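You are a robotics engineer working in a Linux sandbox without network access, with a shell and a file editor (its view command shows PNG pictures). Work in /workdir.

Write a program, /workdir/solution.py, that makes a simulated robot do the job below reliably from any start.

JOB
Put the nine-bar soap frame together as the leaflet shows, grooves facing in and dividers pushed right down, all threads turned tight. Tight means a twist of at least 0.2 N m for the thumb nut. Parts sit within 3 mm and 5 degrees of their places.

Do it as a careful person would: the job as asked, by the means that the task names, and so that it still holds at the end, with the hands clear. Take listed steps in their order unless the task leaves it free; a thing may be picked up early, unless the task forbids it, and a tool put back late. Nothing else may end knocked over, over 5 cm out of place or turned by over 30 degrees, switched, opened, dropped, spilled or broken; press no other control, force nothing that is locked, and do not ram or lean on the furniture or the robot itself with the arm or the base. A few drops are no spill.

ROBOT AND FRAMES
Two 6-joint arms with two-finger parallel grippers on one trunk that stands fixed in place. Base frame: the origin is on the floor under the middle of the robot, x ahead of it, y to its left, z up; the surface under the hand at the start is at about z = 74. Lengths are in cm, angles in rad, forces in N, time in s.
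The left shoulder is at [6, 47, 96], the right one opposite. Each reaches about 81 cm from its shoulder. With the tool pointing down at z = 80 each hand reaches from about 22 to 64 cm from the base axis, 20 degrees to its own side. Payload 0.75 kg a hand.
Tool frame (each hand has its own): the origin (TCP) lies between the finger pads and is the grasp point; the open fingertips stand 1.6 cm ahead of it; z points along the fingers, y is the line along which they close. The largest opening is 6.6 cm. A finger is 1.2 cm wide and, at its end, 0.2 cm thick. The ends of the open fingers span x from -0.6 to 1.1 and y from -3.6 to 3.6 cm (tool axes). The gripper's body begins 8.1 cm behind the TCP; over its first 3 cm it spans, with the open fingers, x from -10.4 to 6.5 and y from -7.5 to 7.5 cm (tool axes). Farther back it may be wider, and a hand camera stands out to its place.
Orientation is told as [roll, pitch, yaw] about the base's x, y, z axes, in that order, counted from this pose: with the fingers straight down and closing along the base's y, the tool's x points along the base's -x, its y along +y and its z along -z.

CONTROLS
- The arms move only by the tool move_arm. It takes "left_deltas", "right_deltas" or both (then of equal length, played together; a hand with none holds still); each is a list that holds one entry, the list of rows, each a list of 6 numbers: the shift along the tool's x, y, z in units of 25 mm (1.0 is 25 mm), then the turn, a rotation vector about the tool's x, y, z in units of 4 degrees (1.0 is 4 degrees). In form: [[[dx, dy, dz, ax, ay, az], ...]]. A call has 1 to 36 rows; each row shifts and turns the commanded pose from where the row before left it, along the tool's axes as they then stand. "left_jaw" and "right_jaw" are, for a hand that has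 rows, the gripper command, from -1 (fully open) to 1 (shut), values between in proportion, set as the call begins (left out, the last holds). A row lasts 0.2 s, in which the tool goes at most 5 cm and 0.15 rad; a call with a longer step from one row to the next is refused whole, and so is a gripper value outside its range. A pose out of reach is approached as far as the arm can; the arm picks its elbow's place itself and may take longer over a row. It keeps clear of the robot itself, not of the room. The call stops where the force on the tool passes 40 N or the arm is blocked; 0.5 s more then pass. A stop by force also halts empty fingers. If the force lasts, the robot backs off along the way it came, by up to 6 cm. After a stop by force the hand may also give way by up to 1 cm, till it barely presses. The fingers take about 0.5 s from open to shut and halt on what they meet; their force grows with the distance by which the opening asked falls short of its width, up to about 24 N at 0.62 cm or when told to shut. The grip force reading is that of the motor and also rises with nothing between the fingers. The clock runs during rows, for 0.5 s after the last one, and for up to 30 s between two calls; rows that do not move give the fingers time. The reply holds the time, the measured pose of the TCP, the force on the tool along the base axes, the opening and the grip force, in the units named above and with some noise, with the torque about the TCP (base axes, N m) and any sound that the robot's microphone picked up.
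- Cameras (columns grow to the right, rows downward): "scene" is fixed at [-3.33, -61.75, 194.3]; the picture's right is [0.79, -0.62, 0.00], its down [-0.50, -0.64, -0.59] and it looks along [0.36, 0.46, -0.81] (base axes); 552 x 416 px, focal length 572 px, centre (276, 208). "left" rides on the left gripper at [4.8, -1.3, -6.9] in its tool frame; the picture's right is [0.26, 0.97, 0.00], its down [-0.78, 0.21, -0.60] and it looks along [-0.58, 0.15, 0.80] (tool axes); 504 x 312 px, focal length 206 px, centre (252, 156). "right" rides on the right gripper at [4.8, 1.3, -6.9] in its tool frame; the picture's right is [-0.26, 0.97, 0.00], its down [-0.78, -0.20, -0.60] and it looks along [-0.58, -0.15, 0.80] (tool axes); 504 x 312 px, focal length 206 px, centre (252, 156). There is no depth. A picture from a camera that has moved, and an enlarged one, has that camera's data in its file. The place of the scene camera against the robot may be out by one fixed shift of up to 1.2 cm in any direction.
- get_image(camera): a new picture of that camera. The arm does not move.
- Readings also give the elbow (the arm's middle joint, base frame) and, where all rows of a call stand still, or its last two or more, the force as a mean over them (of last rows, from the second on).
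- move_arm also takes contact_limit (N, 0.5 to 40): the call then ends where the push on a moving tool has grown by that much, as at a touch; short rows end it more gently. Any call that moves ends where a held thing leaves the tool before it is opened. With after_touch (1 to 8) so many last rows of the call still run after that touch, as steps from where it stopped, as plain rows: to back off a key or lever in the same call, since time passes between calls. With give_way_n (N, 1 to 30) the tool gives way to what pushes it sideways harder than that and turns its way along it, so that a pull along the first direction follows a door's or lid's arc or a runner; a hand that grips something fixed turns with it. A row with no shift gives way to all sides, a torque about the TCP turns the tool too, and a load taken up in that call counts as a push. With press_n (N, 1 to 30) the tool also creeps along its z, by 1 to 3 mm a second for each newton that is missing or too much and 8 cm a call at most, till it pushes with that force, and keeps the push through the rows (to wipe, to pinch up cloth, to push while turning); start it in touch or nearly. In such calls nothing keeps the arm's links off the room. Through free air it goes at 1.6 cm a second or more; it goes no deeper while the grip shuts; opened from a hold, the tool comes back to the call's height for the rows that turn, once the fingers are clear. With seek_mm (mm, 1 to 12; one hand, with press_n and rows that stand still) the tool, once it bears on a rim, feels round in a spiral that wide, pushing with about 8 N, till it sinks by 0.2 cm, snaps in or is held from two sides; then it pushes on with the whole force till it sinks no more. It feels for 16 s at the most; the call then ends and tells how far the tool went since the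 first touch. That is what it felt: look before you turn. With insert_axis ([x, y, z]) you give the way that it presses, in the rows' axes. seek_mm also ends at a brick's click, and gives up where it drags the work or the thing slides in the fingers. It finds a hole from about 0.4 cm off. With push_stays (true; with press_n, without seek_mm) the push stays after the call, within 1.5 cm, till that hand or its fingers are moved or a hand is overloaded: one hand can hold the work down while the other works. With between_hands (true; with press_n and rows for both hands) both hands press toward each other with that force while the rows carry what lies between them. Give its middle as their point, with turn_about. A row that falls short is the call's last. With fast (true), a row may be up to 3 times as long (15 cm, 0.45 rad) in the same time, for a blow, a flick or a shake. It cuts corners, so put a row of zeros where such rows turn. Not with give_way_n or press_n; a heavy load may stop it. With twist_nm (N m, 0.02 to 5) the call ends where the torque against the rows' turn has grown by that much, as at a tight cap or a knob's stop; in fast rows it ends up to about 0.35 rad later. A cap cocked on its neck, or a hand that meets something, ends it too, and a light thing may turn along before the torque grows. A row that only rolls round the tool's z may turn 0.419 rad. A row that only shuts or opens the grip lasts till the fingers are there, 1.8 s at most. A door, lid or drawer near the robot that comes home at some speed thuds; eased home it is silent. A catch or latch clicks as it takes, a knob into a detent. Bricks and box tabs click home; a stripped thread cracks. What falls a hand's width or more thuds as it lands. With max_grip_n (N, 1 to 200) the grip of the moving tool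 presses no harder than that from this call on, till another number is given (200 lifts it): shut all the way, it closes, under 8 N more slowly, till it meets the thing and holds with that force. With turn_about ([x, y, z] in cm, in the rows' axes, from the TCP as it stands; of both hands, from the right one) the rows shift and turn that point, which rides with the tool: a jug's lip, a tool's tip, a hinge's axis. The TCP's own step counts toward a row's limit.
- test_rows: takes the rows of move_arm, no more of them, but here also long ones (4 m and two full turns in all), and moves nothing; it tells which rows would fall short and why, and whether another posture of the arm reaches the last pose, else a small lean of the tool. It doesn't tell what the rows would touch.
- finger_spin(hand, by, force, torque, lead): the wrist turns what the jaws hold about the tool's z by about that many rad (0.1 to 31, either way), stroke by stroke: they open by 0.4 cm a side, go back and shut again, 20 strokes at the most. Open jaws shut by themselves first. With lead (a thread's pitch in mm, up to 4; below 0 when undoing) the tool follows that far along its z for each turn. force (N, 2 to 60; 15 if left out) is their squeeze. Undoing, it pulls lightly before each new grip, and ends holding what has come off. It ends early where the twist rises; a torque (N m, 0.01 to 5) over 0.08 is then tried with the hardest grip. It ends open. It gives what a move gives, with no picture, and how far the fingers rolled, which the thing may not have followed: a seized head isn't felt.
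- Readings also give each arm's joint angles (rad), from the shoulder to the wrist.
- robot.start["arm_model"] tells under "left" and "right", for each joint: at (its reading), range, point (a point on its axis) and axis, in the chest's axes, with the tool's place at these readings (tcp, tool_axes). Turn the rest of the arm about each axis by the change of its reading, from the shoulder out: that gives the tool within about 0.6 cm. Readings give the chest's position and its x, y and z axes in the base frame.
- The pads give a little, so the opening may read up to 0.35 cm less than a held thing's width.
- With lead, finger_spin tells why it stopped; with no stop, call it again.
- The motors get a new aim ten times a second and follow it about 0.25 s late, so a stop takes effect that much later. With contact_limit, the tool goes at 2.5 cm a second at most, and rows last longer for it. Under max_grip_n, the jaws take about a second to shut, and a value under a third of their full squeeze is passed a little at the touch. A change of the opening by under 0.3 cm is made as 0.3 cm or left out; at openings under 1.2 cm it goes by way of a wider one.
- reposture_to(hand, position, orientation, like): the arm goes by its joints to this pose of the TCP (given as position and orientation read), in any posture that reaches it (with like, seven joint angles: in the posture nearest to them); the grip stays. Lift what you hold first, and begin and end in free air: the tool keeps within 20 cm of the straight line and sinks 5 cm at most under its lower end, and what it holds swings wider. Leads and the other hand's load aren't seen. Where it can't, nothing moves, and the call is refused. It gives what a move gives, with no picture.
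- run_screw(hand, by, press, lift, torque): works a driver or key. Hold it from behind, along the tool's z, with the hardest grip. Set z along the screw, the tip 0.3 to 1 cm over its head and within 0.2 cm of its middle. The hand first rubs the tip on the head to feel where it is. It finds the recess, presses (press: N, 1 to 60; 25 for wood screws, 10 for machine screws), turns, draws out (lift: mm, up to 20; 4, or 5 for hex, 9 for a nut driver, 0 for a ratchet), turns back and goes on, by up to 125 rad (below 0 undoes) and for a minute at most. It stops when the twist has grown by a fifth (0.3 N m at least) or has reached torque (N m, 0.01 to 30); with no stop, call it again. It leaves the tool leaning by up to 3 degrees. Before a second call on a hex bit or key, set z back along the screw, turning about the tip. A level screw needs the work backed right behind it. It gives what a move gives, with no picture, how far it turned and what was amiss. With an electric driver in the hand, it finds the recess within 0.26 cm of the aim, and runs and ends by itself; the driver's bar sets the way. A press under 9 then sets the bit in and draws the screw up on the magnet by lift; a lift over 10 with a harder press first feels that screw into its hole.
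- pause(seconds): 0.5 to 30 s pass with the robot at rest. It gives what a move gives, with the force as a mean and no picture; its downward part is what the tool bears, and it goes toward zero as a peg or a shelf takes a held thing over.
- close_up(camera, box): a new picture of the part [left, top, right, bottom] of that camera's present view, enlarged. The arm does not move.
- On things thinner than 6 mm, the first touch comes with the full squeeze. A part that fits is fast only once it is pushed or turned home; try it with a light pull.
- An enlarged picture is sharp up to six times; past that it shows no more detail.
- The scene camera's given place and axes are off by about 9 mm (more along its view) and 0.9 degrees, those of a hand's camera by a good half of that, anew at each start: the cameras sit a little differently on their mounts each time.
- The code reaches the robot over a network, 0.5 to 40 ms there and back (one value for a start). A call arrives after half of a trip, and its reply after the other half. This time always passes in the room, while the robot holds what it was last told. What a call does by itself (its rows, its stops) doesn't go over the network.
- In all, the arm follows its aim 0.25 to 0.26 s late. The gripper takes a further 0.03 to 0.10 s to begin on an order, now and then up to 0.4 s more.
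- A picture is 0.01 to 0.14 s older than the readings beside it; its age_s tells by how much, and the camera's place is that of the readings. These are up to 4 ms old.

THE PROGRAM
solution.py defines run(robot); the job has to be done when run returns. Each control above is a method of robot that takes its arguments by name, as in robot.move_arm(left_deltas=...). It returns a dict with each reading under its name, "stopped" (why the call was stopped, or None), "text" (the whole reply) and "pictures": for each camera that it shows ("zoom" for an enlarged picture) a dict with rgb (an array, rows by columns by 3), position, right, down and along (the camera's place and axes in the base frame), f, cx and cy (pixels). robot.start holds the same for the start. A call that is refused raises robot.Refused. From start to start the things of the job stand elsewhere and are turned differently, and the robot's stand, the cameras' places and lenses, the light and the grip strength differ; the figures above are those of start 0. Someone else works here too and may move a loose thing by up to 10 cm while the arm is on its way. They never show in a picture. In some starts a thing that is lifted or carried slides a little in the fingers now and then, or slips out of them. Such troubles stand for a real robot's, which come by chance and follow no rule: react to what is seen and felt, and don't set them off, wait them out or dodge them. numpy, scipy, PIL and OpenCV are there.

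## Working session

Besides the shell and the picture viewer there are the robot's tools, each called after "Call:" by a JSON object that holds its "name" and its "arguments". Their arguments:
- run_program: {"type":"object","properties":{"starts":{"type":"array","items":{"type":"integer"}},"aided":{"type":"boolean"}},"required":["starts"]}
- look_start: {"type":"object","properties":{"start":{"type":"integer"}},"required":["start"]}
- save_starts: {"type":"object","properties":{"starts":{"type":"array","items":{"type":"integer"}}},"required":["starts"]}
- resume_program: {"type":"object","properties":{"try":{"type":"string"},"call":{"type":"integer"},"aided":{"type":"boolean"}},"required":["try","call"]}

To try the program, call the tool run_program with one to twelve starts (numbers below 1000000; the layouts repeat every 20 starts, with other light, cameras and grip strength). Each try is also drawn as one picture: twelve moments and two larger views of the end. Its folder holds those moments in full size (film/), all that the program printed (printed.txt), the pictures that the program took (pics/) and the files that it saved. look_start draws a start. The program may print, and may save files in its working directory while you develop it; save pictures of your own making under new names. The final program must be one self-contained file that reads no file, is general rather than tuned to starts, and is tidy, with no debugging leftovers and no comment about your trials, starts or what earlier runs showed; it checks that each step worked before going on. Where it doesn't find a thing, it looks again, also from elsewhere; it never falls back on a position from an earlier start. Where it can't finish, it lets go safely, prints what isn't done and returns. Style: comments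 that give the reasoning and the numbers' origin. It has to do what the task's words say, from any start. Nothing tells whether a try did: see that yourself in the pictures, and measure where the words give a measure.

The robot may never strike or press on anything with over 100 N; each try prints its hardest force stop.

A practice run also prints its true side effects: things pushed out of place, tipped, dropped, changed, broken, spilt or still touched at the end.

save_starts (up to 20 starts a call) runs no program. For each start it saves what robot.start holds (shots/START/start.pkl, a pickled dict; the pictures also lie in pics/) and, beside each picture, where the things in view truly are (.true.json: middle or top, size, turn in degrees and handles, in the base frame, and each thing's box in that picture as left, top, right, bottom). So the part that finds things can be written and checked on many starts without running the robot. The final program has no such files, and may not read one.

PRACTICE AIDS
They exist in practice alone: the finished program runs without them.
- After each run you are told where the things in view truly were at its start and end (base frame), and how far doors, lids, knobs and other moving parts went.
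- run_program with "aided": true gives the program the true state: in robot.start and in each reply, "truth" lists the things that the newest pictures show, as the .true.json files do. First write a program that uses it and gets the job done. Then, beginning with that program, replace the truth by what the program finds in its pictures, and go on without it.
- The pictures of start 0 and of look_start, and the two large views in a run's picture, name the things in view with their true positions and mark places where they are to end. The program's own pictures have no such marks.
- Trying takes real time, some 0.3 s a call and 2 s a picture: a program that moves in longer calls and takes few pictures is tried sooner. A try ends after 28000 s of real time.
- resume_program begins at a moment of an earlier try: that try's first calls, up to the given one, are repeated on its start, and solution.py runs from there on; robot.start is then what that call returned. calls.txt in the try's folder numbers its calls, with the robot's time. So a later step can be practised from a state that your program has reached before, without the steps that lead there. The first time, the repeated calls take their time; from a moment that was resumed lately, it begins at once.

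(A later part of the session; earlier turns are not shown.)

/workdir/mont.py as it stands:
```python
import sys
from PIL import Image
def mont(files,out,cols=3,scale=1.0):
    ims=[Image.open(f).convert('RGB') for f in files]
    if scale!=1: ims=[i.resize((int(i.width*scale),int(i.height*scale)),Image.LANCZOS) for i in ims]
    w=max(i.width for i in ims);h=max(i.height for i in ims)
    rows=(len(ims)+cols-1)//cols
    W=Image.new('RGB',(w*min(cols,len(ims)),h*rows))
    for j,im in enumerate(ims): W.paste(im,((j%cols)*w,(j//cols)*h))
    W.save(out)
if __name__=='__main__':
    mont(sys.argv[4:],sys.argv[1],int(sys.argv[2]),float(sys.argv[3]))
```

View /workdir/view/a.png

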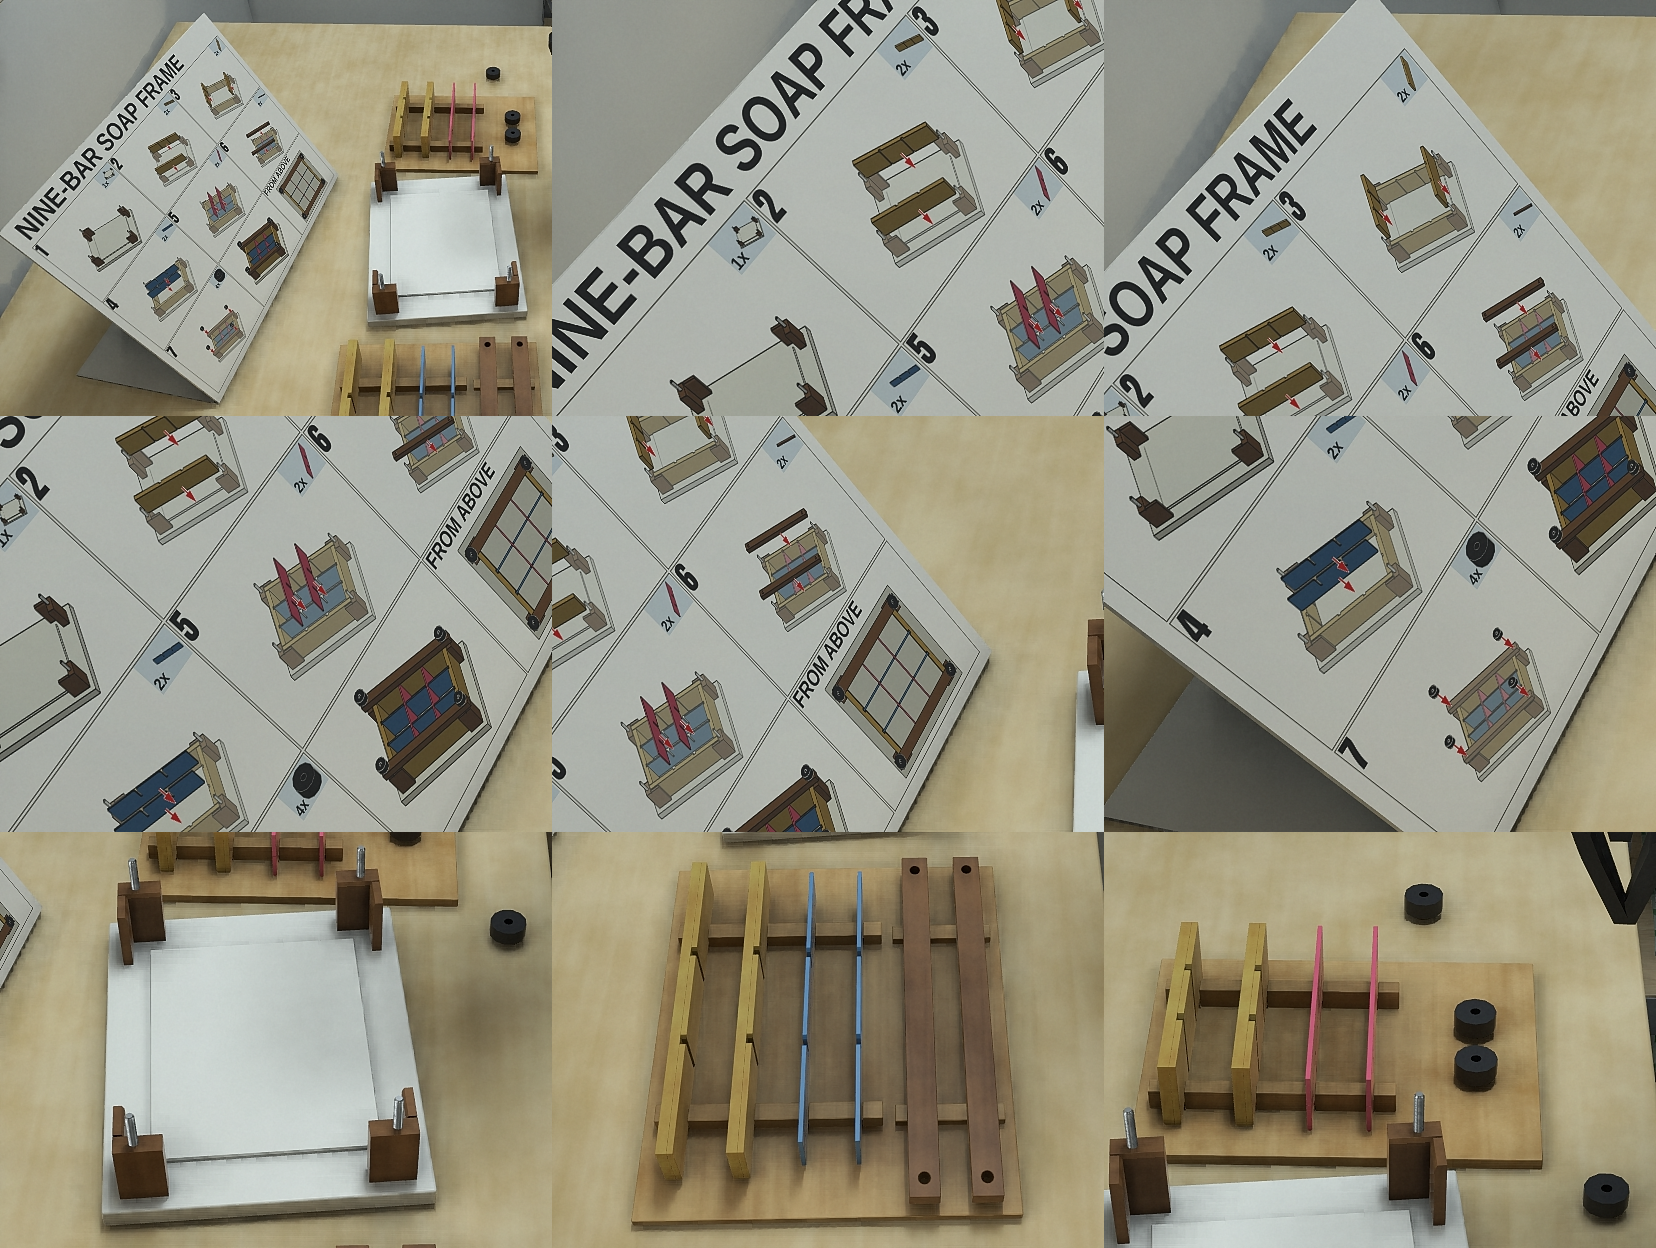

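```bash
cd /workdir
cat > solution.py <<'E'
import numpy as np, pickle, time
from scipy.spatial.transform import Rotation as Rot
R0=np.diag([-1.,1,-1])
def rot(o): return Rot.from_euler('xyz',o).as_matrix()@R0
def run(robot):
    log=[]
    st=robot.start
    h='right'
    p=np.array(st[h+'_position']);R=rot(st[h+'_orientation'])
    cmd=[p.copy(),R.copy()]
    def rec(tag,r):
        d={k:v for k,v in r.items() if k not in('pictures',)}
        log.append((tag,cmd[0].copy(),cmd[1].copy(),d))
        print(tag,r['t'],np.round(cmd[0],2),r[h+'_position'],r[h+'_orientation'],r[h+'_wrist_force'],r[h+'_joint angles'],r['stopped'],list(r.get('pictures',{}).keys()))
    def go(tag,p1,R1=None,n=None,**k):
        p1=np.array(p1,float)
        if R1 is None:R1=cmd[1]
        rv=Rot.from_matrix(cmd[1].T@R1).as_rotvec()
        if n is None: n=int(max(1,np.ceil(np.linalg.norm(p1-cmd[0])/2.0),np.ceil(np.linalg.norm(rv)/0.12)))
        rows=[];Rc=cmd[1]
        for i in range(n):
            rows.append(list(Rc.T@(p1-cmd[0])/n/2.5)+list(np.degrees(rv)/n/4))
            Rc=Rc@Rot.from_rotvec(rv/n).as_matrix()
        r=robot.move_arm(**{h+'_deltas':[[[float(x) for x in q] for q in rows]]},**k)
        cmd[0]=p1;cmd[1]=R1
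        rec(tag,r);return r
    for i in range(3): r=go('zero',cmd[0])
    print(r['text']); print(r.keys())
    r=go('big',[45,-5,95],R0)
    for i in range(2): go('zero',cmd[0])
    rec('pause',robot.pause(seconds=2))
    for ax in range(3):
        for s in [1]*8+[-1]*16+[1]*8:
            d=np.zeros(3);d[ax]=0.1*s
            go(f'ax{ax}',cmd[0]+d)
    pickle.dump(log,open('log.pkl','wb'))
E
```

```text
(no output)
```

Call:
{"name": "run_program", "arguments": {"starts": [2], "aided": true}}

```text
start 2: the program ran to its end; ended at 78 s after 103 calls; force stops 0; side effects: none; picture: runs/003_start2/film.png
truly, at the start (base frame, cm): frame base middle [49.9, -1.2, 78.4], turned -84.0 degrees; frame side middle [54.6, 29.7, 77.1], turned -88.0 degrees; frame side middle [59.0, 29.9, 77.1], turned -88.0 degrees; frame end middle [53.8, -27.5, 77.1], turned -90.0 degrees; frame end middle [58.2, -27.5, 77.1], turned -90.0 degrees; long divider middle [47.0, 29.4, 76.9], turned -88.0 degrees; long divider middle [50.6, 29.5, 76.9], turned -88.0 degrees; cross divider middle [46.2, -27.5, 76.9], turned -90.0 degrees; cross divider middle [49.8, -27.5, 76.9], turned -90.0 degrees; clamp bar middle [42.8, 29.2, 76.2], turned -88.0 degrees; clamp bar middle [38.8, 29.1, 76.2], turned -88.0 degrees; thumb nut middle [43.1, -44.2, 74.8], turned -24.0 degrees; thumb nut middle [39.7, -25.1, 75.6], turned 90.0 degrees; thumb nut middle [39.7, -29.9, 75.6], turned 90.0 degrees; thumb nut middle [32.1, -14.2, 74.8], turned 106.0 degrees; short parts rack middle [48.2, -27.5, 75.1], turned -90.0 degrees
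truly, at the end (base frame, cm): frame base middle [49.9, -1.2, 78.4], turned -84.0 degrees; frame side middle [54.6, 29.7, 77.1], turned -88.0 degrees; frame side middle [59.0, 29.9, 77.1], turned -88.0 degrees; frame end middle [53.8, -27.5, 77.1], turned -90.0 degrees; frame end middle [58.2, -27.5, 77.1], turned -90.0 degrees; long divider middle [47.0, 29.4, 76.9], turned -88.0 degrees; long divider middle [50.6, 29.5, 76.9], turned -88.0 degrees; cross divider middle [46.2, -27.5, 76.9], turned -90.0 degrees; cross divider middle [49.8, -27.5, 76.9], turned -90.0 degrees; clamp bar middle [42.8, 29.2, 76.2], turned -88.0 degrees; clamp bar middle [38.8, 29.1, 76.2], turned -88.0 degrees; thumb nut middle [43.1, -44.2, 74.8], turned -24.0 degrees; thumb nut middle [39.7, -25.1, 75.6], turned 90.0 degrees; thumb nut middle [39.7, -29.9, 75.6], turned 90.0 degrees; thumb nut middle [32.1, -14.2, 74.8], turned 106.0 degrees; short parts rack middle [48.2, -27.5, 75.1], turned -90.0 degrees
 [8.2, 8.9, 1.6] [0.822, 0.981, 0.0, 0.403, 0.003, 1.787, 0.82] None []
ax2 66.4 [45. -5. 95.] [44.81, -5.06, 93.35] [-0.017, 0.021, 0.003] [7.6, 7.6, 0.6] [0.822, 0.979, 0.0, 0.405, 0.003, 1.785, 0.82] None []
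ax2 67.2 [45.  -5.  94.9] [44.77, -5.12, 93.02] [-0.021, 0.024, 0.003] [9.0, 9.4, 1.7] [0.822, 0.972, 0.0, 0.431, 0.003, 1.772, 0.82] None []
ax2 67.9 [45.  -5.  94.8] [44.76, -5.12, 93.03] [-0.021, 0.024, 0.003] [4.8, 4.4, -0.5] [0.822, 0.97, 0.0, 0.433, 0.003, 1.77, 0.82] None []
ax2 68.6 [45.  -5.  94.7] [44.76, -5.12, 92.8] [-0.021, 0.024, 0.003] [10.0, 10.2, 0.5] [0.824, 0.965, 0.0, 0.452, 0.003, 1.758, 0.82] None []
ax2 69.3 [45.  -5.  94.6] [44.77, -5.1, 92.81] [-0.019, 0.023, 0.003] [8.4, 8.6, 0.7] [0.824, 0.965, 0.0, 0.454, 0.003, 1.754, 0.82] None []
ax2 70.0 [45.  -5.  94.5] [44.79, -5.08, 92.82] [-0.019, 0.023, 0.003] [6.5, 7.7, 1.0] [0.824, 0.963, 0.0, 0.454, 0.003, 1.754, 0.82] None []
ax2 70.7 [45.  -5.  94.4] [44.75, -5.12, 92.5] [-0.021, 0.024, 0.003] [10.3, 10.4, 0.4] [0.824, 0.962, 0.0, 0.469, 0.003, 1.744, 0.82] None []
ax2 71.5 [45.  -5.  94.3] [44.78, -5.12, 92.33] [-0.021, 0.024, 0.003] [10.2, 11.0, 1.3] [0.824, 0.962, 0.0, 0.476, 0.003, 1.737, 0.82] None []
ax2 72.2 [45.  -5.  94.2] [44.76, -5.13, 92.34] [-0.021, 0.023, 0.003] [10.5, 11.1, 1.1] [0.824, 0.955, 0.0, 0.487, 0.003, 1.73, 0.82] None []
ax2 72.9 [45.  -5.  94.3] [44.75, -5.14, 92.35] [-0.021, 0.023, 0.003] [10.4, 9.3, 1.1] [0.824, 0.955, 0.0, 0.489, 0.003, 1.73, 0.82] None []
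ax2 73.6 [45.  -5.  94.4] [44.73, -5.11, 92.78] [-0.017, 0.021, 0.003] [-1.6, -1.3, -3.5] [0.824, 0.951, 0.0, 0.48, 0.003, 1.738, 0.82] None []
ax2 74.3 [45.  -5.  94.5] [44.75, -5.13, 93.17] [-0.014, 0.017, 0.003] [-2.0, -2.9, -2.7] [0.824, 0.949, 0.0, 0.469, 0.003, 1.747, 0.82] None []
ax2 75.0 [45.  -5.  94.6] [44.75, -5.12, 93.22] [-0.014, 0.017, 0.003] [-1.4, -2.5, -3.4] [0.824, 0.949, 0.0, 0.468, 0.003, 1.747, 0.82] None []
ax2 75.8 [45.  -5.  94.7] [44.78, -5.07, 93.84] [-0.007, 0.012, 0.003] [-4.5, -4.6, -2.6] [0.824, 0.948, 0.0, 0.452, 0.003, 1.756, 0.82] None []
ax2 76.5 [45.  -5.  94.8] [44.77, -5.06, 93.73] [-0.009, 0.012, 0.003] [4.6, 4.3, 0.0] [0.824, 0.949, 0.0, 0.452, 0.003, 1.756, 0.82] None []
ax2 77.2 [45.  -5.  94.9] [44.81, -5.07, 94.45] [-0.004, 0.007, 0.003] [-5.3, -5.9, -2.8] [0.824, 0.944, 0.0, 0.436, 0.003, 1.768, 0.82] None []
ax2 77.9 [45. -5. 95.] [44.81, -5.06, 94.48] [-0.002, 0.007, 0.003] [-4.6, -5.8, -3.0] [0.824, 0.946, 0.0, 0.435, 0.003, 1.768, 0.82] None []
```

```bash
cd /workdir; head -c 3500 runs/003_start2/printed.txt; python3 -c "
import pickle,numpy as np
for i in range(20):
    d=pickle.load(open(f'shots/{i}/start.pkl','rb'))
    m=d['arm_model']
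    P=np.array(m['right']['point'])
    print(i,d['chest position'],m['left']['point'][1],m['right']['point'][1],np.round(np.linalg.norm(P[3]-P[1]),1),np.round(np.linalg.norm(P[5]-P[3]),1),d['left_position'],d['right_position'],d['pictures']['scene']['position'],d['pictures']['scene']['f'],d['pictures']['left']['f'])
"
```

```text
zero 0.7 [ 33.7  -10.71  99.86] [33.68, -10.69, 99.86] [-0.01, 0.007, 0.003] [1.3, 0.7, 0.1] [0.92, 0.354, 0.0, 1.292, 0.0, 1.508, 0.915] None []
zero 1.5 [ 33.7  -10.71  99.86] [33.68, -10.69, 99.85] [-0.01, 0.007, 0.003] [0.3, 0.8, 0.0] [0.92, 0.354, 0.0, 1.292, 0.0, 1.508, 0.915] None []
zero 2.2 [ 33.7  -10.71  99.86] [33.67, -10.69, 99.85] [-0.01, 0.007, 0.003] [0.9, 0.9, 2.1] [0.92, 0.354, 0.0, 1.292, 0.0, 1.508, 0.915] None []
t: 2.2
left_position: [26.74, 11.2, 108.29]
left_orientation: [0.01, 0.007, -0.001]
left_wrist_force: [0.0, 0.4, 0.0]
left_mean force: [-0.93, 0.67, -0.97]
left_ft_torque: [-0.05, -0.05, -0.03]
left_grip_width: 6.59
left_grasp_force: 0.1
left_joint angles: [1.045, 0.204, 0.0, 1.23, 0.002, 1.721, 1.044]
left_elbow: [12.0, 36.7, 124.19]
right_position: [33.67, -10.69, 99.85]
right_orientation: [-0.01, 0.007, 0.003]
right_wrist_force: [0.9, 0.9, 2.1]
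right_mean force: [0.77, 0.87, 0.62]
right_ft_torque: [-0.04, 0.03, -0.02]
right_grip_width: 6.59
right_grasp_force: 0.0
right_joint angles: [0.92, 0.354, 0.0, 1.292, 0.0, 1.508, 0.915]
right_elbow: [15.7, -34.3, 122.1]
right joints allow a turn about the tool's z of: [2.094, -3.84]
chest position: [-0.0, -0.01, 96.0]
chest axes: [[1.0, 0.0, 0.0], [0.0, 1.0, 0.0], [0.0, 0.0, 1.0]]
dict_keys(['stopped', 'text', 't', 'left_position', 'left_orientation', 'left_wrist_force', 'left_mean force', 'left_ft_torque', 'left_grip_width', 'left_grasp_force', 'left_joint angles', 'left_elbow', 'right_position', 'right_orientation', 'right_wrist_force', 'right_mean force', 'right_ft_torque', 'right_grip_width', 'right_grasp_force', 'right_joint angles', 'right_elbow', "right joints allow a turn about the tool's z of", 'chest position', 'chest axes', 'truth', 'pictures'])
big 4.1 [45. -5. 95.] [44.94, -4.79, 95.73] [0.011, -0.005, 0.0] [-4.6, -6.0, -1.7] [0.824, 0.99, 0.0, 0.305, 0.003, 1.836, 0.826] None []
zero 4.8 [45. -5. 95.] [44.91, -4.82, 95.52] [0.005, -0.002, 0.0] [-4.9, -4.5, -0.2] [0.824, 0.998, 0.0, 0.293, 0.003, 1.845, 0.826] None []
zero 5.5 [45. -5. 95.] [44.92, -4.82, 95.52] [0.007, -0.002, 0.001] [-4.4, -4.3, 0.2] [0.824, 1.0, 0.0, 0.291, 0.003, 1.845, 0.826] None []
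pause 8.0 [45. -5. 95.] [44.94, -4.82, 95.52] [0.007, -0.002, 0.001] [-3.5, -3.9, -0.7] [0.824, 1.0, 0.0, 0.29, 0.003, 1.845, 0.826] None []
ax0 8.8 [45.1 -5.  95. ] [44.94, -4.82, 95.52] [0.007, -0.002, 0.001] [-3.6, -4.2, -0.2] [0.824, 1.0, 0.0, 0.29, 0.003, 1.845, 0.824] None []
ax0 9.5 [45.2 -5.  95. ] [45.07, -4.87, 95.41] [0.007, -0.002, 0.001] [2.2, 1.4, 1.4] [0.822, 1.002, 0.0, 0.291, 0.003, 1.843, 0.822] None []
ax0 10.2 [45.3 -5.  95. ] [45.08, -4.86, 95.4] [0.007, -0.002, 0.001] [-3.8, -4.4, -0.9] [0.822, 1.004, 0.0, 0.288, 0.003, 1.843, 0.822] None []
ax0 10.9 [45.4 -5.  95. ] [45.2, -4.96, 95.4] [0.007, -0.002, 0.001] [-4.1, -3.5, 0.1] [0.819, 1.009, 0.0, 0.278, 0.003, 1.848, 0.819] None []
ax0 11.6 [45.5 -5.  95. ] [45.31, -5.04, 95.4] [0.007, -0.003, 0.001] [-3.5, -3.8, -0.1] [0.817, 1.014, 0.0, 0.267, 0.003, 1.854, 0.817] None []
ax0 12.3 [45.6 -5.  95. ] [45.32, -5.04, 95.41] [0.009, -0.003, 0.001] [-3.4, -3.2, -0.1] [0.817, 1.014, 0.0, 0.265, 0.003, 1.854, 0.817] None []
ax0 13.1 [45.7 -5.  95. ] [45.33, -5.04, 95.41] [0.009, -0.003, 0.001] [-2.9, -3.8, 0.3] [0.817, 1.014, 0.0, 0.265, 0.003, 1.854, 0.817] None []
ax0 13.8 [45.8 -5.  95. ] [45.45, -5.14, 95.38] [0.009, -0.003, 0.001] [-2.7, -3.3, 0.9] [0.813, 1.014, 0.0, 0.267, 0.003, 1.854, 0.813] None []
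ax0 14.5 [45.7 -5.  95. ] [0 [-0.0, 0.01, 95.99] [6.0, 47.0, 0.0] [6.0, -47.0, 0.0] 30.6 30.0 [27.3, 9.81, 105.76] [32.87, -13.11, 99.09] [ -3.33 -61.75 194.3 ] 571.5 205.9
1 [-0.01, 0.01, 95.99] [6.0, 47.0, 0.0] [6.0, -47.0, 0.0] 30.6 30.0 [33.07, 12.8, 99.17] [31.65, -15.89, 106.28] [ 22.68 -59.46 154.86] 433.7 205.9
2 [-0.0, -0.01, 96.0] [6.0, 47.0, 0.0] [6.0, -47.0, 0.0] 30.6 30.0 [26.73, 11.19, 108.29] [33.7, -10.71, 99.86] [ 42.98  67.51 149.98] 405.4 205.9
3 [0.01, -0.01, 95.99] [6.0, 47.0, 0.0] [6.0, -47.0, 0.0] 30.6 30.0 [35.38, -0.38, 95.67] [35.15, -31.8, 98.76] [ 19.11 -87.78 193.65] 571.5 205.9
4 [0.0, 0.0, 96.01] [6.0, 47.0, 0.0] [6.0, -47.0, 0.0] 30.6 30.0 [35.04, 22.85, 101.94] [33.22, -12.05, 101.84] [ -3.58  68.41 191.95] 571.5 205.9
5 [0.02, 0.01, 96.01] [6.0, 47.0, 0.0] [6.0, -47.0, 0.0] 30.6 30.0 [35.18, 3.47, 95.76] [36.14, -26.85, 99.85] [ 42.34 -93.19 143.61] 409.8 205.9
6 [-0.01, 0.01, 96.02] [6.0, 47.0, 0.0] [6.0, -47.0, 0.0] 30.6 30.0 [32.13, 14.95, 105.81] [33.59, -11.22, 101.24] [ 23.41  68.83 145.68] 421.8 205.9
7 [-0.0, 0.03, 96.01] [6.0, 47.0, 0.0] [6.0, -47.0, 0.0] 30.6 30.0 [26.17, 12.51, 108.63] [33.65, -10.99, 103.02] [-19.61 -71.45 180.26] 571.5 205.9
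8 [-0.01, 0.02, 96.0] [6.0, 47.0, 0.0] [6.0, -47.0, 0.0] 30.6 30.0 [34.41, 8.25, 101.95] [36.19, -21.01, 103.43] [ -0.63  64.51 187.26] 571.5 205.9
9 [-0.01, 0.0, 95.99] [6.0, 47.0, 0.0] [6.0, -47.0, 0.0] 30.6 30.0 [32.82, 13.36, 101.79] [32.1, -14.99, 106.06] [ 21.87 -70.4  150.08] 447.0 205.9
10 [-0.0, -0.01, 96.0] [6.0, 47.0, 0.0] [6.0, -47.0, 0.0] 30.6 30.0 [35.3, 22.55, 105.28] [28.33, -6.13, 103.77] [ -1.79 -54.4  191.81] 571.5 205.9
11 [0.01, 0.01, 96.0] [6.0, 47.0, 0.0] [6.0, -47.0, 0.0] 30.6 30.0 [27.45, 9.47, 106.77] [33.64, -10.81, 103.02] [  6.51 -48.72 161.3 ] 431.9 205.9
12 [0.01, -0.01, 96.01] [6.0, 47.0, 0.0] [6.0, -47.0, 0.0] 30.6 30.0 [37.65, 18.25, 99.42] [32.96, -12.9, 99.14] [ 16.25  60.74 159.93] 370.8 205.9
13 [-0.01, -0.0, 95.99] [6.0, 47.0, 0.0] [6.0, -47.0, 0.0] 30.6 30.0 [26.56, 11.68, 108.58] [33.19, -12.37, 105.23] [ 12.2   94.84 172.86] 563.1 205.9
14 [0.01, -0.01, 95.98] [6.0, 47.0, 0.0] [6.0, -47.0, 0.0] 30.6 30.0 [31.48, 16.27, 104.13] [27.51, -9.13, 106.29] [ 15.96 100.65 166.31] 571.5 205.9
15 [-0.0, -0.01, 95.99] [6.0, 47.0, 0.0] [6.0, -47.0, 0.0] 30.6 30.0 [31.12, 16.88, 105.43] [37.08, -19.35, 102.4] [  2.4   75.96 180.77] 571.5 205.9
16 [0.01, 0.0, 96.0] [6.0, 47.0, 0.0] [6.0, -47.0, 0.0] 30.6 30.0 [32.64, 13.8, 99.48] [27.74, -8.34, 104.68] [ 26.84  71.28 144.87] 408.2 205.9
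17 [-0.01, -0.0, 96.02] [6.0, 47.0, 0.0] [6.0, -47.0, 0.0] 30.6 30.0 [31.27, 16.63, 104.6] [33.64, -11.05, 105.05] [ 18.54 102.19 160.51] 571.5 205.9
18 [-0.0, 0.02, 96.0] [6.0, 47.0, 0.0] [6.0, -47.0, 0.0] 30.6 30.0 [34.5, 8.13, 101.52] [35.09, -28.03, 106.56] [  9.59 -80.96 143.46] 510.7 205.9
19 [0.02, -0.01, 95.99] [6.0, 47.0, 0.0] [6.0, -47.0, 0.0] 30.6 30.0 [36.03, 21.14, 99.4] [27.6, -8.94, 106.35] [ 31.94 -72.99 140.73] 417.1 205.9
```

```bash
cd /workdir; cat > kin.py <<'E'
import numpy as np
from scipy.spatial.transform import Rotation as Rot
R0=np.diag([-1.,1,-1])
def rot(o): return Rot.from_euler('xyz',o).as_matrix()@R0
class Kin:
    def __init__(s,m,chest=(0,0,96)):
        s.at=np.array(m['at']);s.P=np.array(m['point'])+chest;s.A=np.array(m['axis']);s.tcp=np.array(m['tcp'])+chest;s.R=np.array(m['tool_axes']).T
        s.idx=[0,1,3,4,5,6]
    def fk(s,q):
        R=np.eye(3);t=np.zeros(3);ax=[];pt=[]
        for i in s.idx:
            a=s.A[i]/np.linalg.norm(s.A[i]);ax.append(R@a);pt.append(R@s.P[i]+t)
            Ri=Rot.from_rotvec(a*(q[i]-s.at[i])).as_matrix()
            t=t+R@(s.P[i]-Ri@s.P[i]);R=R@Ri
        p=R@s.tcp+t
        J=np.array([np.r_[np.cross(a,p-c),a] for a,c in zip(ax,pt)]).T
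        return p,R@s.R,J
    def ik(s,p,R,q):
        q=np.array(q,float)
        for _ in range(100):
            p0,Ra,J=s.fk(q)
            e=np.r_[p-p0,Rot.from_matrix(R@Ra.T).as_rotvec()]
            W=np.diag([1,1,1,30,30,30])
            d=np.linalg.solve((W@J).T@(W@J)+1e-2*np.eye(6),(W@J).T@W@e)
            d*=min(1,0.3/np.abs(d).max()) if np.abs(d).max()>0 else 1
            q[s.idx]+=d
            if np.abs(d).max()<1e-6:break
        return q
E
python3 -c "
import pickle,numpy as np
from kin import *
np.set_printoptions(suppress=True,linewidth=200,precision=2)
log=pickle.load(open('runs/003_start2/log.pkl','rb'))
k=Kin(pickle.load(open('shots/2/start.pkl','rb'))['arm_model']['right'])
for tag,p,R,d in log[3:]:
    q=np.array(d['right_joint angles']);qc=k.ik(p,R,q)
    print(tag,p,np.array(d['right_position'])-p,np.round(1000*(q-qc)[k.idx]).astype(int), np.round(np.array(d['right_wrist_force'])).astype(int))
" | awk 'NR<=4 || NR>36 || NR%2==0'
```

```text
big [45. -5. 95.] [-0.06  0.21  0.73] [  2  17 -56   2  28   4] [-5 -6 -2]
zero [45. -5. 95.] [-0.09  0.18  0.52] [  2  25 -68   2  37   4] [-5 -4  0]
zero [45. -5. 95.] [-0.08  0.18  0.52] [  2  27 -70   2  37   4] [-4 -4  0]
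pause [45. -5. 95.] [-0.06  0.18  0.52] [  2  27 -71   2  37   4] [-4 -4 -1]
ax0 [45.2 -5.  95. ] [-0.13  0.13  0.41] [ 2 -4 -6  2  4  3] [2 1 1]
ax0 [45.4 -5.  95. ] [-0.2   0.04  0.4 ] [  2 -80 148   2 -75   2] [-4 -4  0]
ax0 [45.6 -5.  95. ] [-0.28 -0.04  0.41] [   2 -181  348    2 -175    3] [-3 -3  0]
ax0 [45.8 -5.  95. ] [-0.35 -0.14  0.38] [  1 -21  25   2 -11   1] [-3 -3  1]
ax0 [45.6 -5.  95. ] [-0.12 -0.11  0.39] [ -2 -48  81   2 -41  -1] [-2 -2  1]
ax0 [45.4 -5.  95. ] [-0.16 -0.21 -1.82] [ -2 -34 128   2 -68  -4] [6 8 0]
ax0 [45.2 -5.  95. ] [-0.16 -0.24 -1.91] [ -3 -20 104   2 -54  -6] [9 9 1]
ax0 [45. -5. 95.] [-0.21 -0.21 -1.89] [ -2  -6  79   2 -40  -5] [ 9 10  1]
ax0 [44.8 -5.  95. ] [-0.15 -0.1  -1.96] [ -1  13  43   2 -22  -2] [6 6 0]
ax0 [44.6 -5.  95. ] [-0.14 -0.18 -1.91] [ -2  10  45   2 -23  -5] [10 11  2]
ax0 [44.4 -5.  95. ] [-0.15 -0.14 -1.86] [ -1  13  41   2 -22  -3] [10 12  2]
ax0 [44.2 -5.  95. ] [-0.1  -0.14 -1.84] [ -2  20  24   2 -12  -5] [8 9 0]
ax0 [44.4 -5.  95. ] [-0.31 -0.13 -1.82] [  1   4  55   2 -28  -2] [ 0  0 -2]
ax0 [44.6 -5.  95. ] [-0.41 -0.04 -1.29] [  3 -15  73   2 -37   0] [-4 -3 -3]
ax0 [44.8 -5.  95. ] [-0.39 -0.01 -0.1 ] [  4 -37  77   2 -38   3] [-7 -7 -2]
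ax0 [45. -5. 95.] [-0.32  0.04  0.28] [  4 -43  75   2 -38   4] [-7 -8 -2]
ax1 [45.  -4.9 95. ] [-0.27 -0.01  0.3 ] [  2 -50  89   2 -45   3] [-8 -9 -2]
ax1 [45.  -4.8 95. ] [-0.21 -0.08  0.33] [  1 -56 101   2 -51   2] [-7 -7 -2]
ax1 [45.  -4.7 95. ] [-0.16 -0.12  0.35] [  0 -88 163   2 -84   1] [-6 -6 -2]
ax1 [45.  -4.6 95. ] [-0.16 -0.19  0.34] [ -1 -18  23   2 -12   0] [-6 -7 -2]
ax1 [45.  -4.5 95. ] [-0.14 -0.16  0.38] [ -1 -31  46   2 -22  -2] [-5 -5  0]
ax1 [45.  -4.4 95. ] [-0.13 -0.23  0.36] [ -3 -31  46   2 -23  -3] [-3 -4  0]
ax1 [45.  -4.3 95. ] [-0.22 -0.21  0.39] [ -2 -21  23   2 -11  -3] [-4 -4 -1]
ax1 [45.  -4.2 95. ] [-0.24 -0.29  0.39] [ -1 -24  31   2 -16  -4] [-3 -4  0]
ax1 [45.  -4.3 95. ] [-0.25 -0.19  0.37] [  0 -72 128   2 -66  -3] [2 2 2]
ax1 [45.  -4.4 95. ] [-0.24 -0.08  0.38] [  1 -65 117   2 -59  -2] [-3 -3 -1]
ax1 [45.  -4.5 95. ] [-0.24  0.02  0.36] [  3 -79 144   2 -74  -1] [0 0 2]
ax1 [45.  -4.6 95. ] [-0.33  0.02 -1.14] [   4 -107  257    2 -130    0] [4 5 1]
ax1 [45.  -4.7 95. ] [-0.33 -0.02 -1.93] [  3 -46 160   2 -83   2] [6 8 1]
ax1 [45.  -4.8 95. ] [-0.34  0.06 -1.91] [  4  -4  73   2 -38   3] [8 9 0]
ax1 [45.  -4.9 95. ] [-0.39  0.01 -1.93] [  3 -10  84   2 -45   4] [ 9 11  0]
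ax1 [45. -5. 95.] [-0.35  0.01 -1.97] [  4   3  63   2 -33   4] [ 9 11  2]
ax1 [45.  -5.1 95. ] [-0.41 -0.01 -1.86] [  5  -4  70   2 -37   3] [ 9 11  1]
ax1 [45.  -5.2 95. ] [-0.36 -0.04 -1.94] [  4   0  61   2 -33   3] [10 10  1]
ax1 [45.  -5.3 95. ] [-0.37  0.02 -1.95] [  3   8  50   2 -27   4] [10 11  1]
ax1 [45.  -5.4 95. ] [-0.34  0.05 -1.92] [  4  16  34   2 -20   5] [10 10  0]
ax1 [45.  -5.5 95. ] [-0.4   0.03 -1.88] [  4   8  49   2 -25   4] [11 11  1]
ax1 [45.  -5.6 95. ] [-0.32  0.05 -1.89] [  4  16  34   2 -18   5] [ 8 10  0]
ax1 [45.  -5.7 95. ] [-0.3   0.01 -1.84] [  3  17  29   2 -15   4] [10 10  2]
ax1 [45.  -5.8 95. ] [-0.3   0.04 -1.9 ] [  2  16  33   2 -18   3] [7 8 0]
ax1 [45.  -5.7 95. ] [-0.28 -0.08 -1.88] [  1   8  48   2 -25   2] [6 7 0]
ax1 [45.  -5.6 95. ] [-0.28 -0.21 -1.8 ] [  0  -2  63   2 -31   1] [-2 -1 -3]
ax1 [45.  -5.5 95. ] [-0.23 -0.24 -1.39] [ -1 -10  68   2 -33  -1] [-2 -3 -3]
ax1 [45.  -5.4 95. ] [-0.21 -0.17 -0.68] [ -1 -20  64   2 -34  -2] [-5 -6 -3]
ax1 [45.  -5.3 95. ] [-0.26 -0.17 -0.45] [  0 -32  76   2 -39  -3] [-6 -6 -2]
ax1 [45.  -5.2 95. ] [-0.2  -0.17  0.35] [ -1 -43  70   2 -35  -4] [-9 -9 -3]
ax1 [45.  -5.1 95. ] [-0.22 -0.18  0.36] [ -1 -47  81   2 -39  -4] [-8 -8 -2]
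ax1 [45. -5. 95.] [-0.22 -0.26  0.37] [ -2 -60 105   2 -52  -5] [-7 -8 -2]
ax2 [45.  -5.  95.1] [-0.17 -0.22  0.33] [ -2 -58 102   2 -53  -3] [-7 -8 -2]
ax2 [45.  -5.  95.2] [-0.21 -0.16  0.31] [  0 -55  98   2 -50  -3] [-8 -8 -3]
ax2 [45.  -5.  95.3] [-0.16 -0.14  0.13] [  0 -44  83   2 -42  -3] [3 2 2]
ax2 [45.  -5.  95.4] [-0.15 -0.13 -0.11] [  0 -52 107   2 -55  -3] [2 2 1]
ax2 [45.  -5.  95.5] [-0.18 -0.16 -0.22] [  0 -62 132   2 -68  -3] [-6 -4 -2]
ax2 [45.  -5.  95.6] [-0.17 -0.12 -0.05] [  0 -69 138   2 -70  -3] [-2 -2 -1]
ax2 [45.  -5.  95.7] [-0.18 -0.12 -0.15] [  0 -70 141   2 -74  -3] [-2 -3 -1]
ax2 [45.  -5.  95.8] [-0.2  -0.14  0.29] [   0 -113  215    2 -109   -3] [-6 -7 -1]
ax2 [45.  -5.  95.7] [-0.21 -0.12  0.41] [  0 -95 176   2 -88  -2] [-6 -7 -1]
ax2 [45.  -5.  95.6] [-0.17 -0.04  0.24] [  0 -54  99   2 -51  -2] [2 2 2]
ax2 [45.  -5.  95.5] [-0.15 -0.05 -0.01] [  0 -38  76   2 -37  -2] [-1 -1  1]
ax2 [45.  -5.  95.4] [-0.1  -0.01 -0.47] [  0 -24  65   2 -34  -2] [4 4 1]
ax2 [45.  -5.  95.3] [-0.1  -0.01 -0.41] [  0 -16  46   2 -24  -2] [4 5 2]
ax2 [45.  -5.  95.2] [-0.18 -0.07 -1.34] [  0  -5  56   2 -27  -2] [7 8 1]
ax2 [45.  -5.  95.1] [-0.2  -0.07 -1.71] [  0   3  55   2 -29  -2] [8 9 2]
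ax2 [45. -5. 95.] [-0.19 -0.06 -1.65] [  0   6  44   2 -23  -2] [8 8 1]
ax2 [45.  -5.  94.9] [-0.23 -0.12 -1.88] [  0   3  58   2 -28  -2] [9 9 2]
ax2 [45.  -5.  94.8] [-0.24 -0.12 -1.77] [  0   5  49   2 -23  -2] [5 4 0]
ax2 [45.  -5.  94.7] [-0.24 -0.12 -1.9 ] [  2   4  57   2 -28  -2] [10 10  0]
ax2 [45.  -5.  94.6] [-0.23 -0.1  -1.79] [  2   7  49   2 -25  -2] [8 9 1]
ax2 [45.  -5.  94.5] [-0.21 -0.08 -1.68] [  2   8  39   2 -19  -2] [6 8 1]
ax2 [45.  -5.  94.4] [-0.25 -0.12 -1.9 ] [  2  10  45   2 -23  -2] [10 10  0]
ax2 [45.  -5.  94.3] [-0.22 -0.12 -1.97] [  2  13  44   2 -24  -2] [10 11  1]
ax2 [45.  -5.  94.2] [-0.24 -0.13 -1.86] [  2   8  46   2 -25  -2] [10 11  1]
ax2 [45.  -5.  94.3] [-0.25 -0.14 -1.95] [  2   6  57   2 -31  -2] [10  9  1]
ax2 [45.  -5.  94.4] [-0.27 -0.11 -1.62] [  2  -1  56   2 -29  -2] [-2 -1 -4]
ax2 [45.  -5.  94.5] [-0.25 -0.13 -1.33] [  2  -6  54   2 -26  -2] [-2 -3 -3]
ax2 [45.  -5.  94.6] [-0.25 -0.12 -1.38] [  2  -9  63   2 -32  -2] [-1 -2 -3]
ax2 [45.  -5.  94.7] [-0.22 -0.07 -0.86] [  2 -13  57   2 -30  -2] [-4 -5 -3]
ax2 [45.  -5.  94.8] [-0.23 -0.06 -1.07] [  2 -16  68   2 -37  -2] [5 4 0]
ax2 [45.  -5.  94.9] [-0.19 -0.07 -0.45] [  2 -25  63   2 -32  -2] [-5 -6 -3]
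ax2 [45. -5. 95.] [-0.19 -0.06 -0.52] [  2 -27  74   2 -40  -2] [-5 -6 -3]
```

```bash
cd /workdir; cat > explib.py <<'E'
import numpy as np, pickle, time
from scipy.spatial.transform import Rotation as Rot
R0=np.diag([-1.,1,-1])
def rot(o): return Rot.from_euler('xyz',o).as_matrix()@R0
class X:
    def __init__(s,robot):
        s.robot=robot;s.log=[];s.r=robot.start;s.pics=[]
        s.cmd={h:[np.array(s.r[h+'_position'],float),rot(s.r[h+'_orientation'])] for h in('left','right')}
    def rec(s,tag,r):
        s.r=r
        d={k:v for k,v in r.items() if k not in('pictures',)}
        s.log.append((tag,{h:[c[0].copy(),c[1].copy()] for h,c in s.cmd.items()},d))
    def go(s,tag,tg,n=None,hold=0,step=2.5,**k):
        N=1
        for h,(p1,R1) in tg.items():
            c=s.cmd[h]
            if R1 is None:R1=c[1]
            N=max(N,np.ceil(np.linalg.norm(np.array(p1)-c[0])/step),np.ceil(np.linalg.norm(Rot.from_matrix(c[1].T@R1).as_rotvec())/0.14))
        n=int(n or N)
        for h,(p1,R1) in tg.items():
            c=s.cmd[h];p1=np.array(p1,float)
            if R1 is None:R1=c[1]
            rv=Rot.from_matrix(c[1].T@R1).as_rotvec()
            rows=[];Rc=c[1]
            for i in range(n):
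                rows.append([float(x) for x in list(Rc.T@(p1-c[0])/n/2.5)+list(np.degrees(rv)/n/4)])
                Rc=Rc@Rot.from_rotvec(rv/n).as_matrix()
            rows+=[[0.]*6]*hold
            k[h+'_deltas']=[rows];s.cmd[h]=[p1,R1]
        r=s.robot.move_arm(**k);s.rec(tag,r)
        if r['stopped']:print(tag,'STOP',r['stopped'])
        return r
    def pic(s,tag,cam,box=None):
        r=s.robot.get_image(camera=cam) if box is None else s.robot.close_up(camera=cam,box=[float(b) for b in box])
        p=r['pictures']['zoom' if box is not None else cam]
        s.pics.append((tag,cam,box,p,{k:v for k,v in s.r.items() if k!='pictures'},r.get('truth')))
        return p
    def save(s):
        pickle.dump(s.log,open('log.pkl','wb'));pickle.dump(s.pics,open('pics.pkl','wb'))
E
cat > exp.py <<'E'
def run(robot):
    x=X(robot);rng=np.random.default_rng(0)
    for it in range(12):
        tg={}
        for h,sg in(('left',1),('right',-1)):
            p=np.array([rng.uniform(28,48),sg*rng.uniform(18,40),rng.uniform(86,98)])
            tg[h]=(p,rot([rng.uniform(-.3,.3),rng.uniform(-.3,.3),rng.uniform(-1.2,1.2)]))
        x.go('big',tg)
        x.go('zero',{h:(x.cmd[h][0],None) for h in x.cmd})
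        for j in range(3):
            d={h:rng.normal(size=3) for h in x.cmd};w={h:rng.normal(size=3)*(it%2) for h in x.cmd}
            for k in range(5):
                x.go('small',{h:(x.cmd[h][0]+0.15*d[h],Rot.from_rotvec(0.005*w[h]).as_matrix()@x.cmd[h][1]) for h in x.cmd},hold=it%3)
    x.save()
E
cat explib.py exp.py > solution.py
```

```text
(no output)
```

Call:
{"name": "run_program", "arguments": {"starts": [2]}}

```text
start 2: the program ran to its end; ended at 205 s after 204 calls; force stops 0; side effects: none; picture: runs/004_start2/film.png
truly, at the start (base frame, cm): frame base middle [49.9, -1.2, 78.4], turned -84.0 degrees; frame side middle [54.6, 29.7, 77.1], turned -88.0 degrees; frame side middle [59.0, 29.9, 77.1], turned -88.0 degrees; frame end middle [53.8, -27.5, 77.1], turned -90.0 degrees; frame end middle [58.2, -27.5, 77.1], turned -90.0 degrees; long divider middle [47.0, 29.4, 76.9], turned -88.0 degrees; long divider middle [50.6, 29.5, 76.9], turned -88.0 degrees; cross divider middle [46.2, -27.5, 76.9], turned -90.0 degrees; cross divider middle [49.8, -27.5, 76.9], turned -90.0 degrees; clamp bar middle [42.8, 29.2, 76.2], turned -88.0 degrees; clamp bar middle [38.8, 29.1, 76.2], turned -88.0 degrees; thumb nut middle [43.1, -44.2, 74.8], turned -24.0 degrees; thumb nut middle [39.7, -25.1, 75.6], turned 90.0 degrees; thumb nut middle [39.7, -29.9, 75.6], turned 90.0 degrees; thumb nut middle [32.1, -14.2, 74.8], turned 106.0 degrees; short parts rack middle [48.2, -27.5, 75.1], turned -90.0 degrees
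truly, at the end (base frame, cm): frame base middle [49.9, -1.2, 78.4], turned -84.0 degrees; frame side middle [54.6, 29.7, 77.1], turned -88.0 degrees; frame side middle [59.0, 29.9, 77.1], turned -88.0 degrees; frame end middle [53.8, -27.5, 77.1], turned -90.0 degrees; frame end middle [58.2, -27.5, 77.1], turned -90.0 degrees; long divider middle [47.0, 29.4, 76.9], turned -88.0 degrees; long divider middle [50.6, 29.5, 76.9], turned -88.0 degrees; cross divider middle [46.2, -27.5, 76.9], turned -90.0 degrees; cross divider middle [49.8, -27.5, 76.9], turned -90.0 degrees; clamp bar middle [42.8, 29.2, 76.2], turned -88.0 degrees; clamp bar middle [38.8, 29.1, 76.2], turned -88.0 degrees; thumb nut middle [43.1, -44.2, 74.8], turned -24.0 degrees; thumb nut middle [39.7, -25.1, 75.6], turned 90.0 degrees; thumb nut middle [39.7, -29.9, 75.6], turned 90.0 degrees; thumb nut middle [32.1, -14.2, 74.8], turned 106.0 degrees; short parts rack middle [48.2, -27.5, 75.1], turned -90.0 degrees
```

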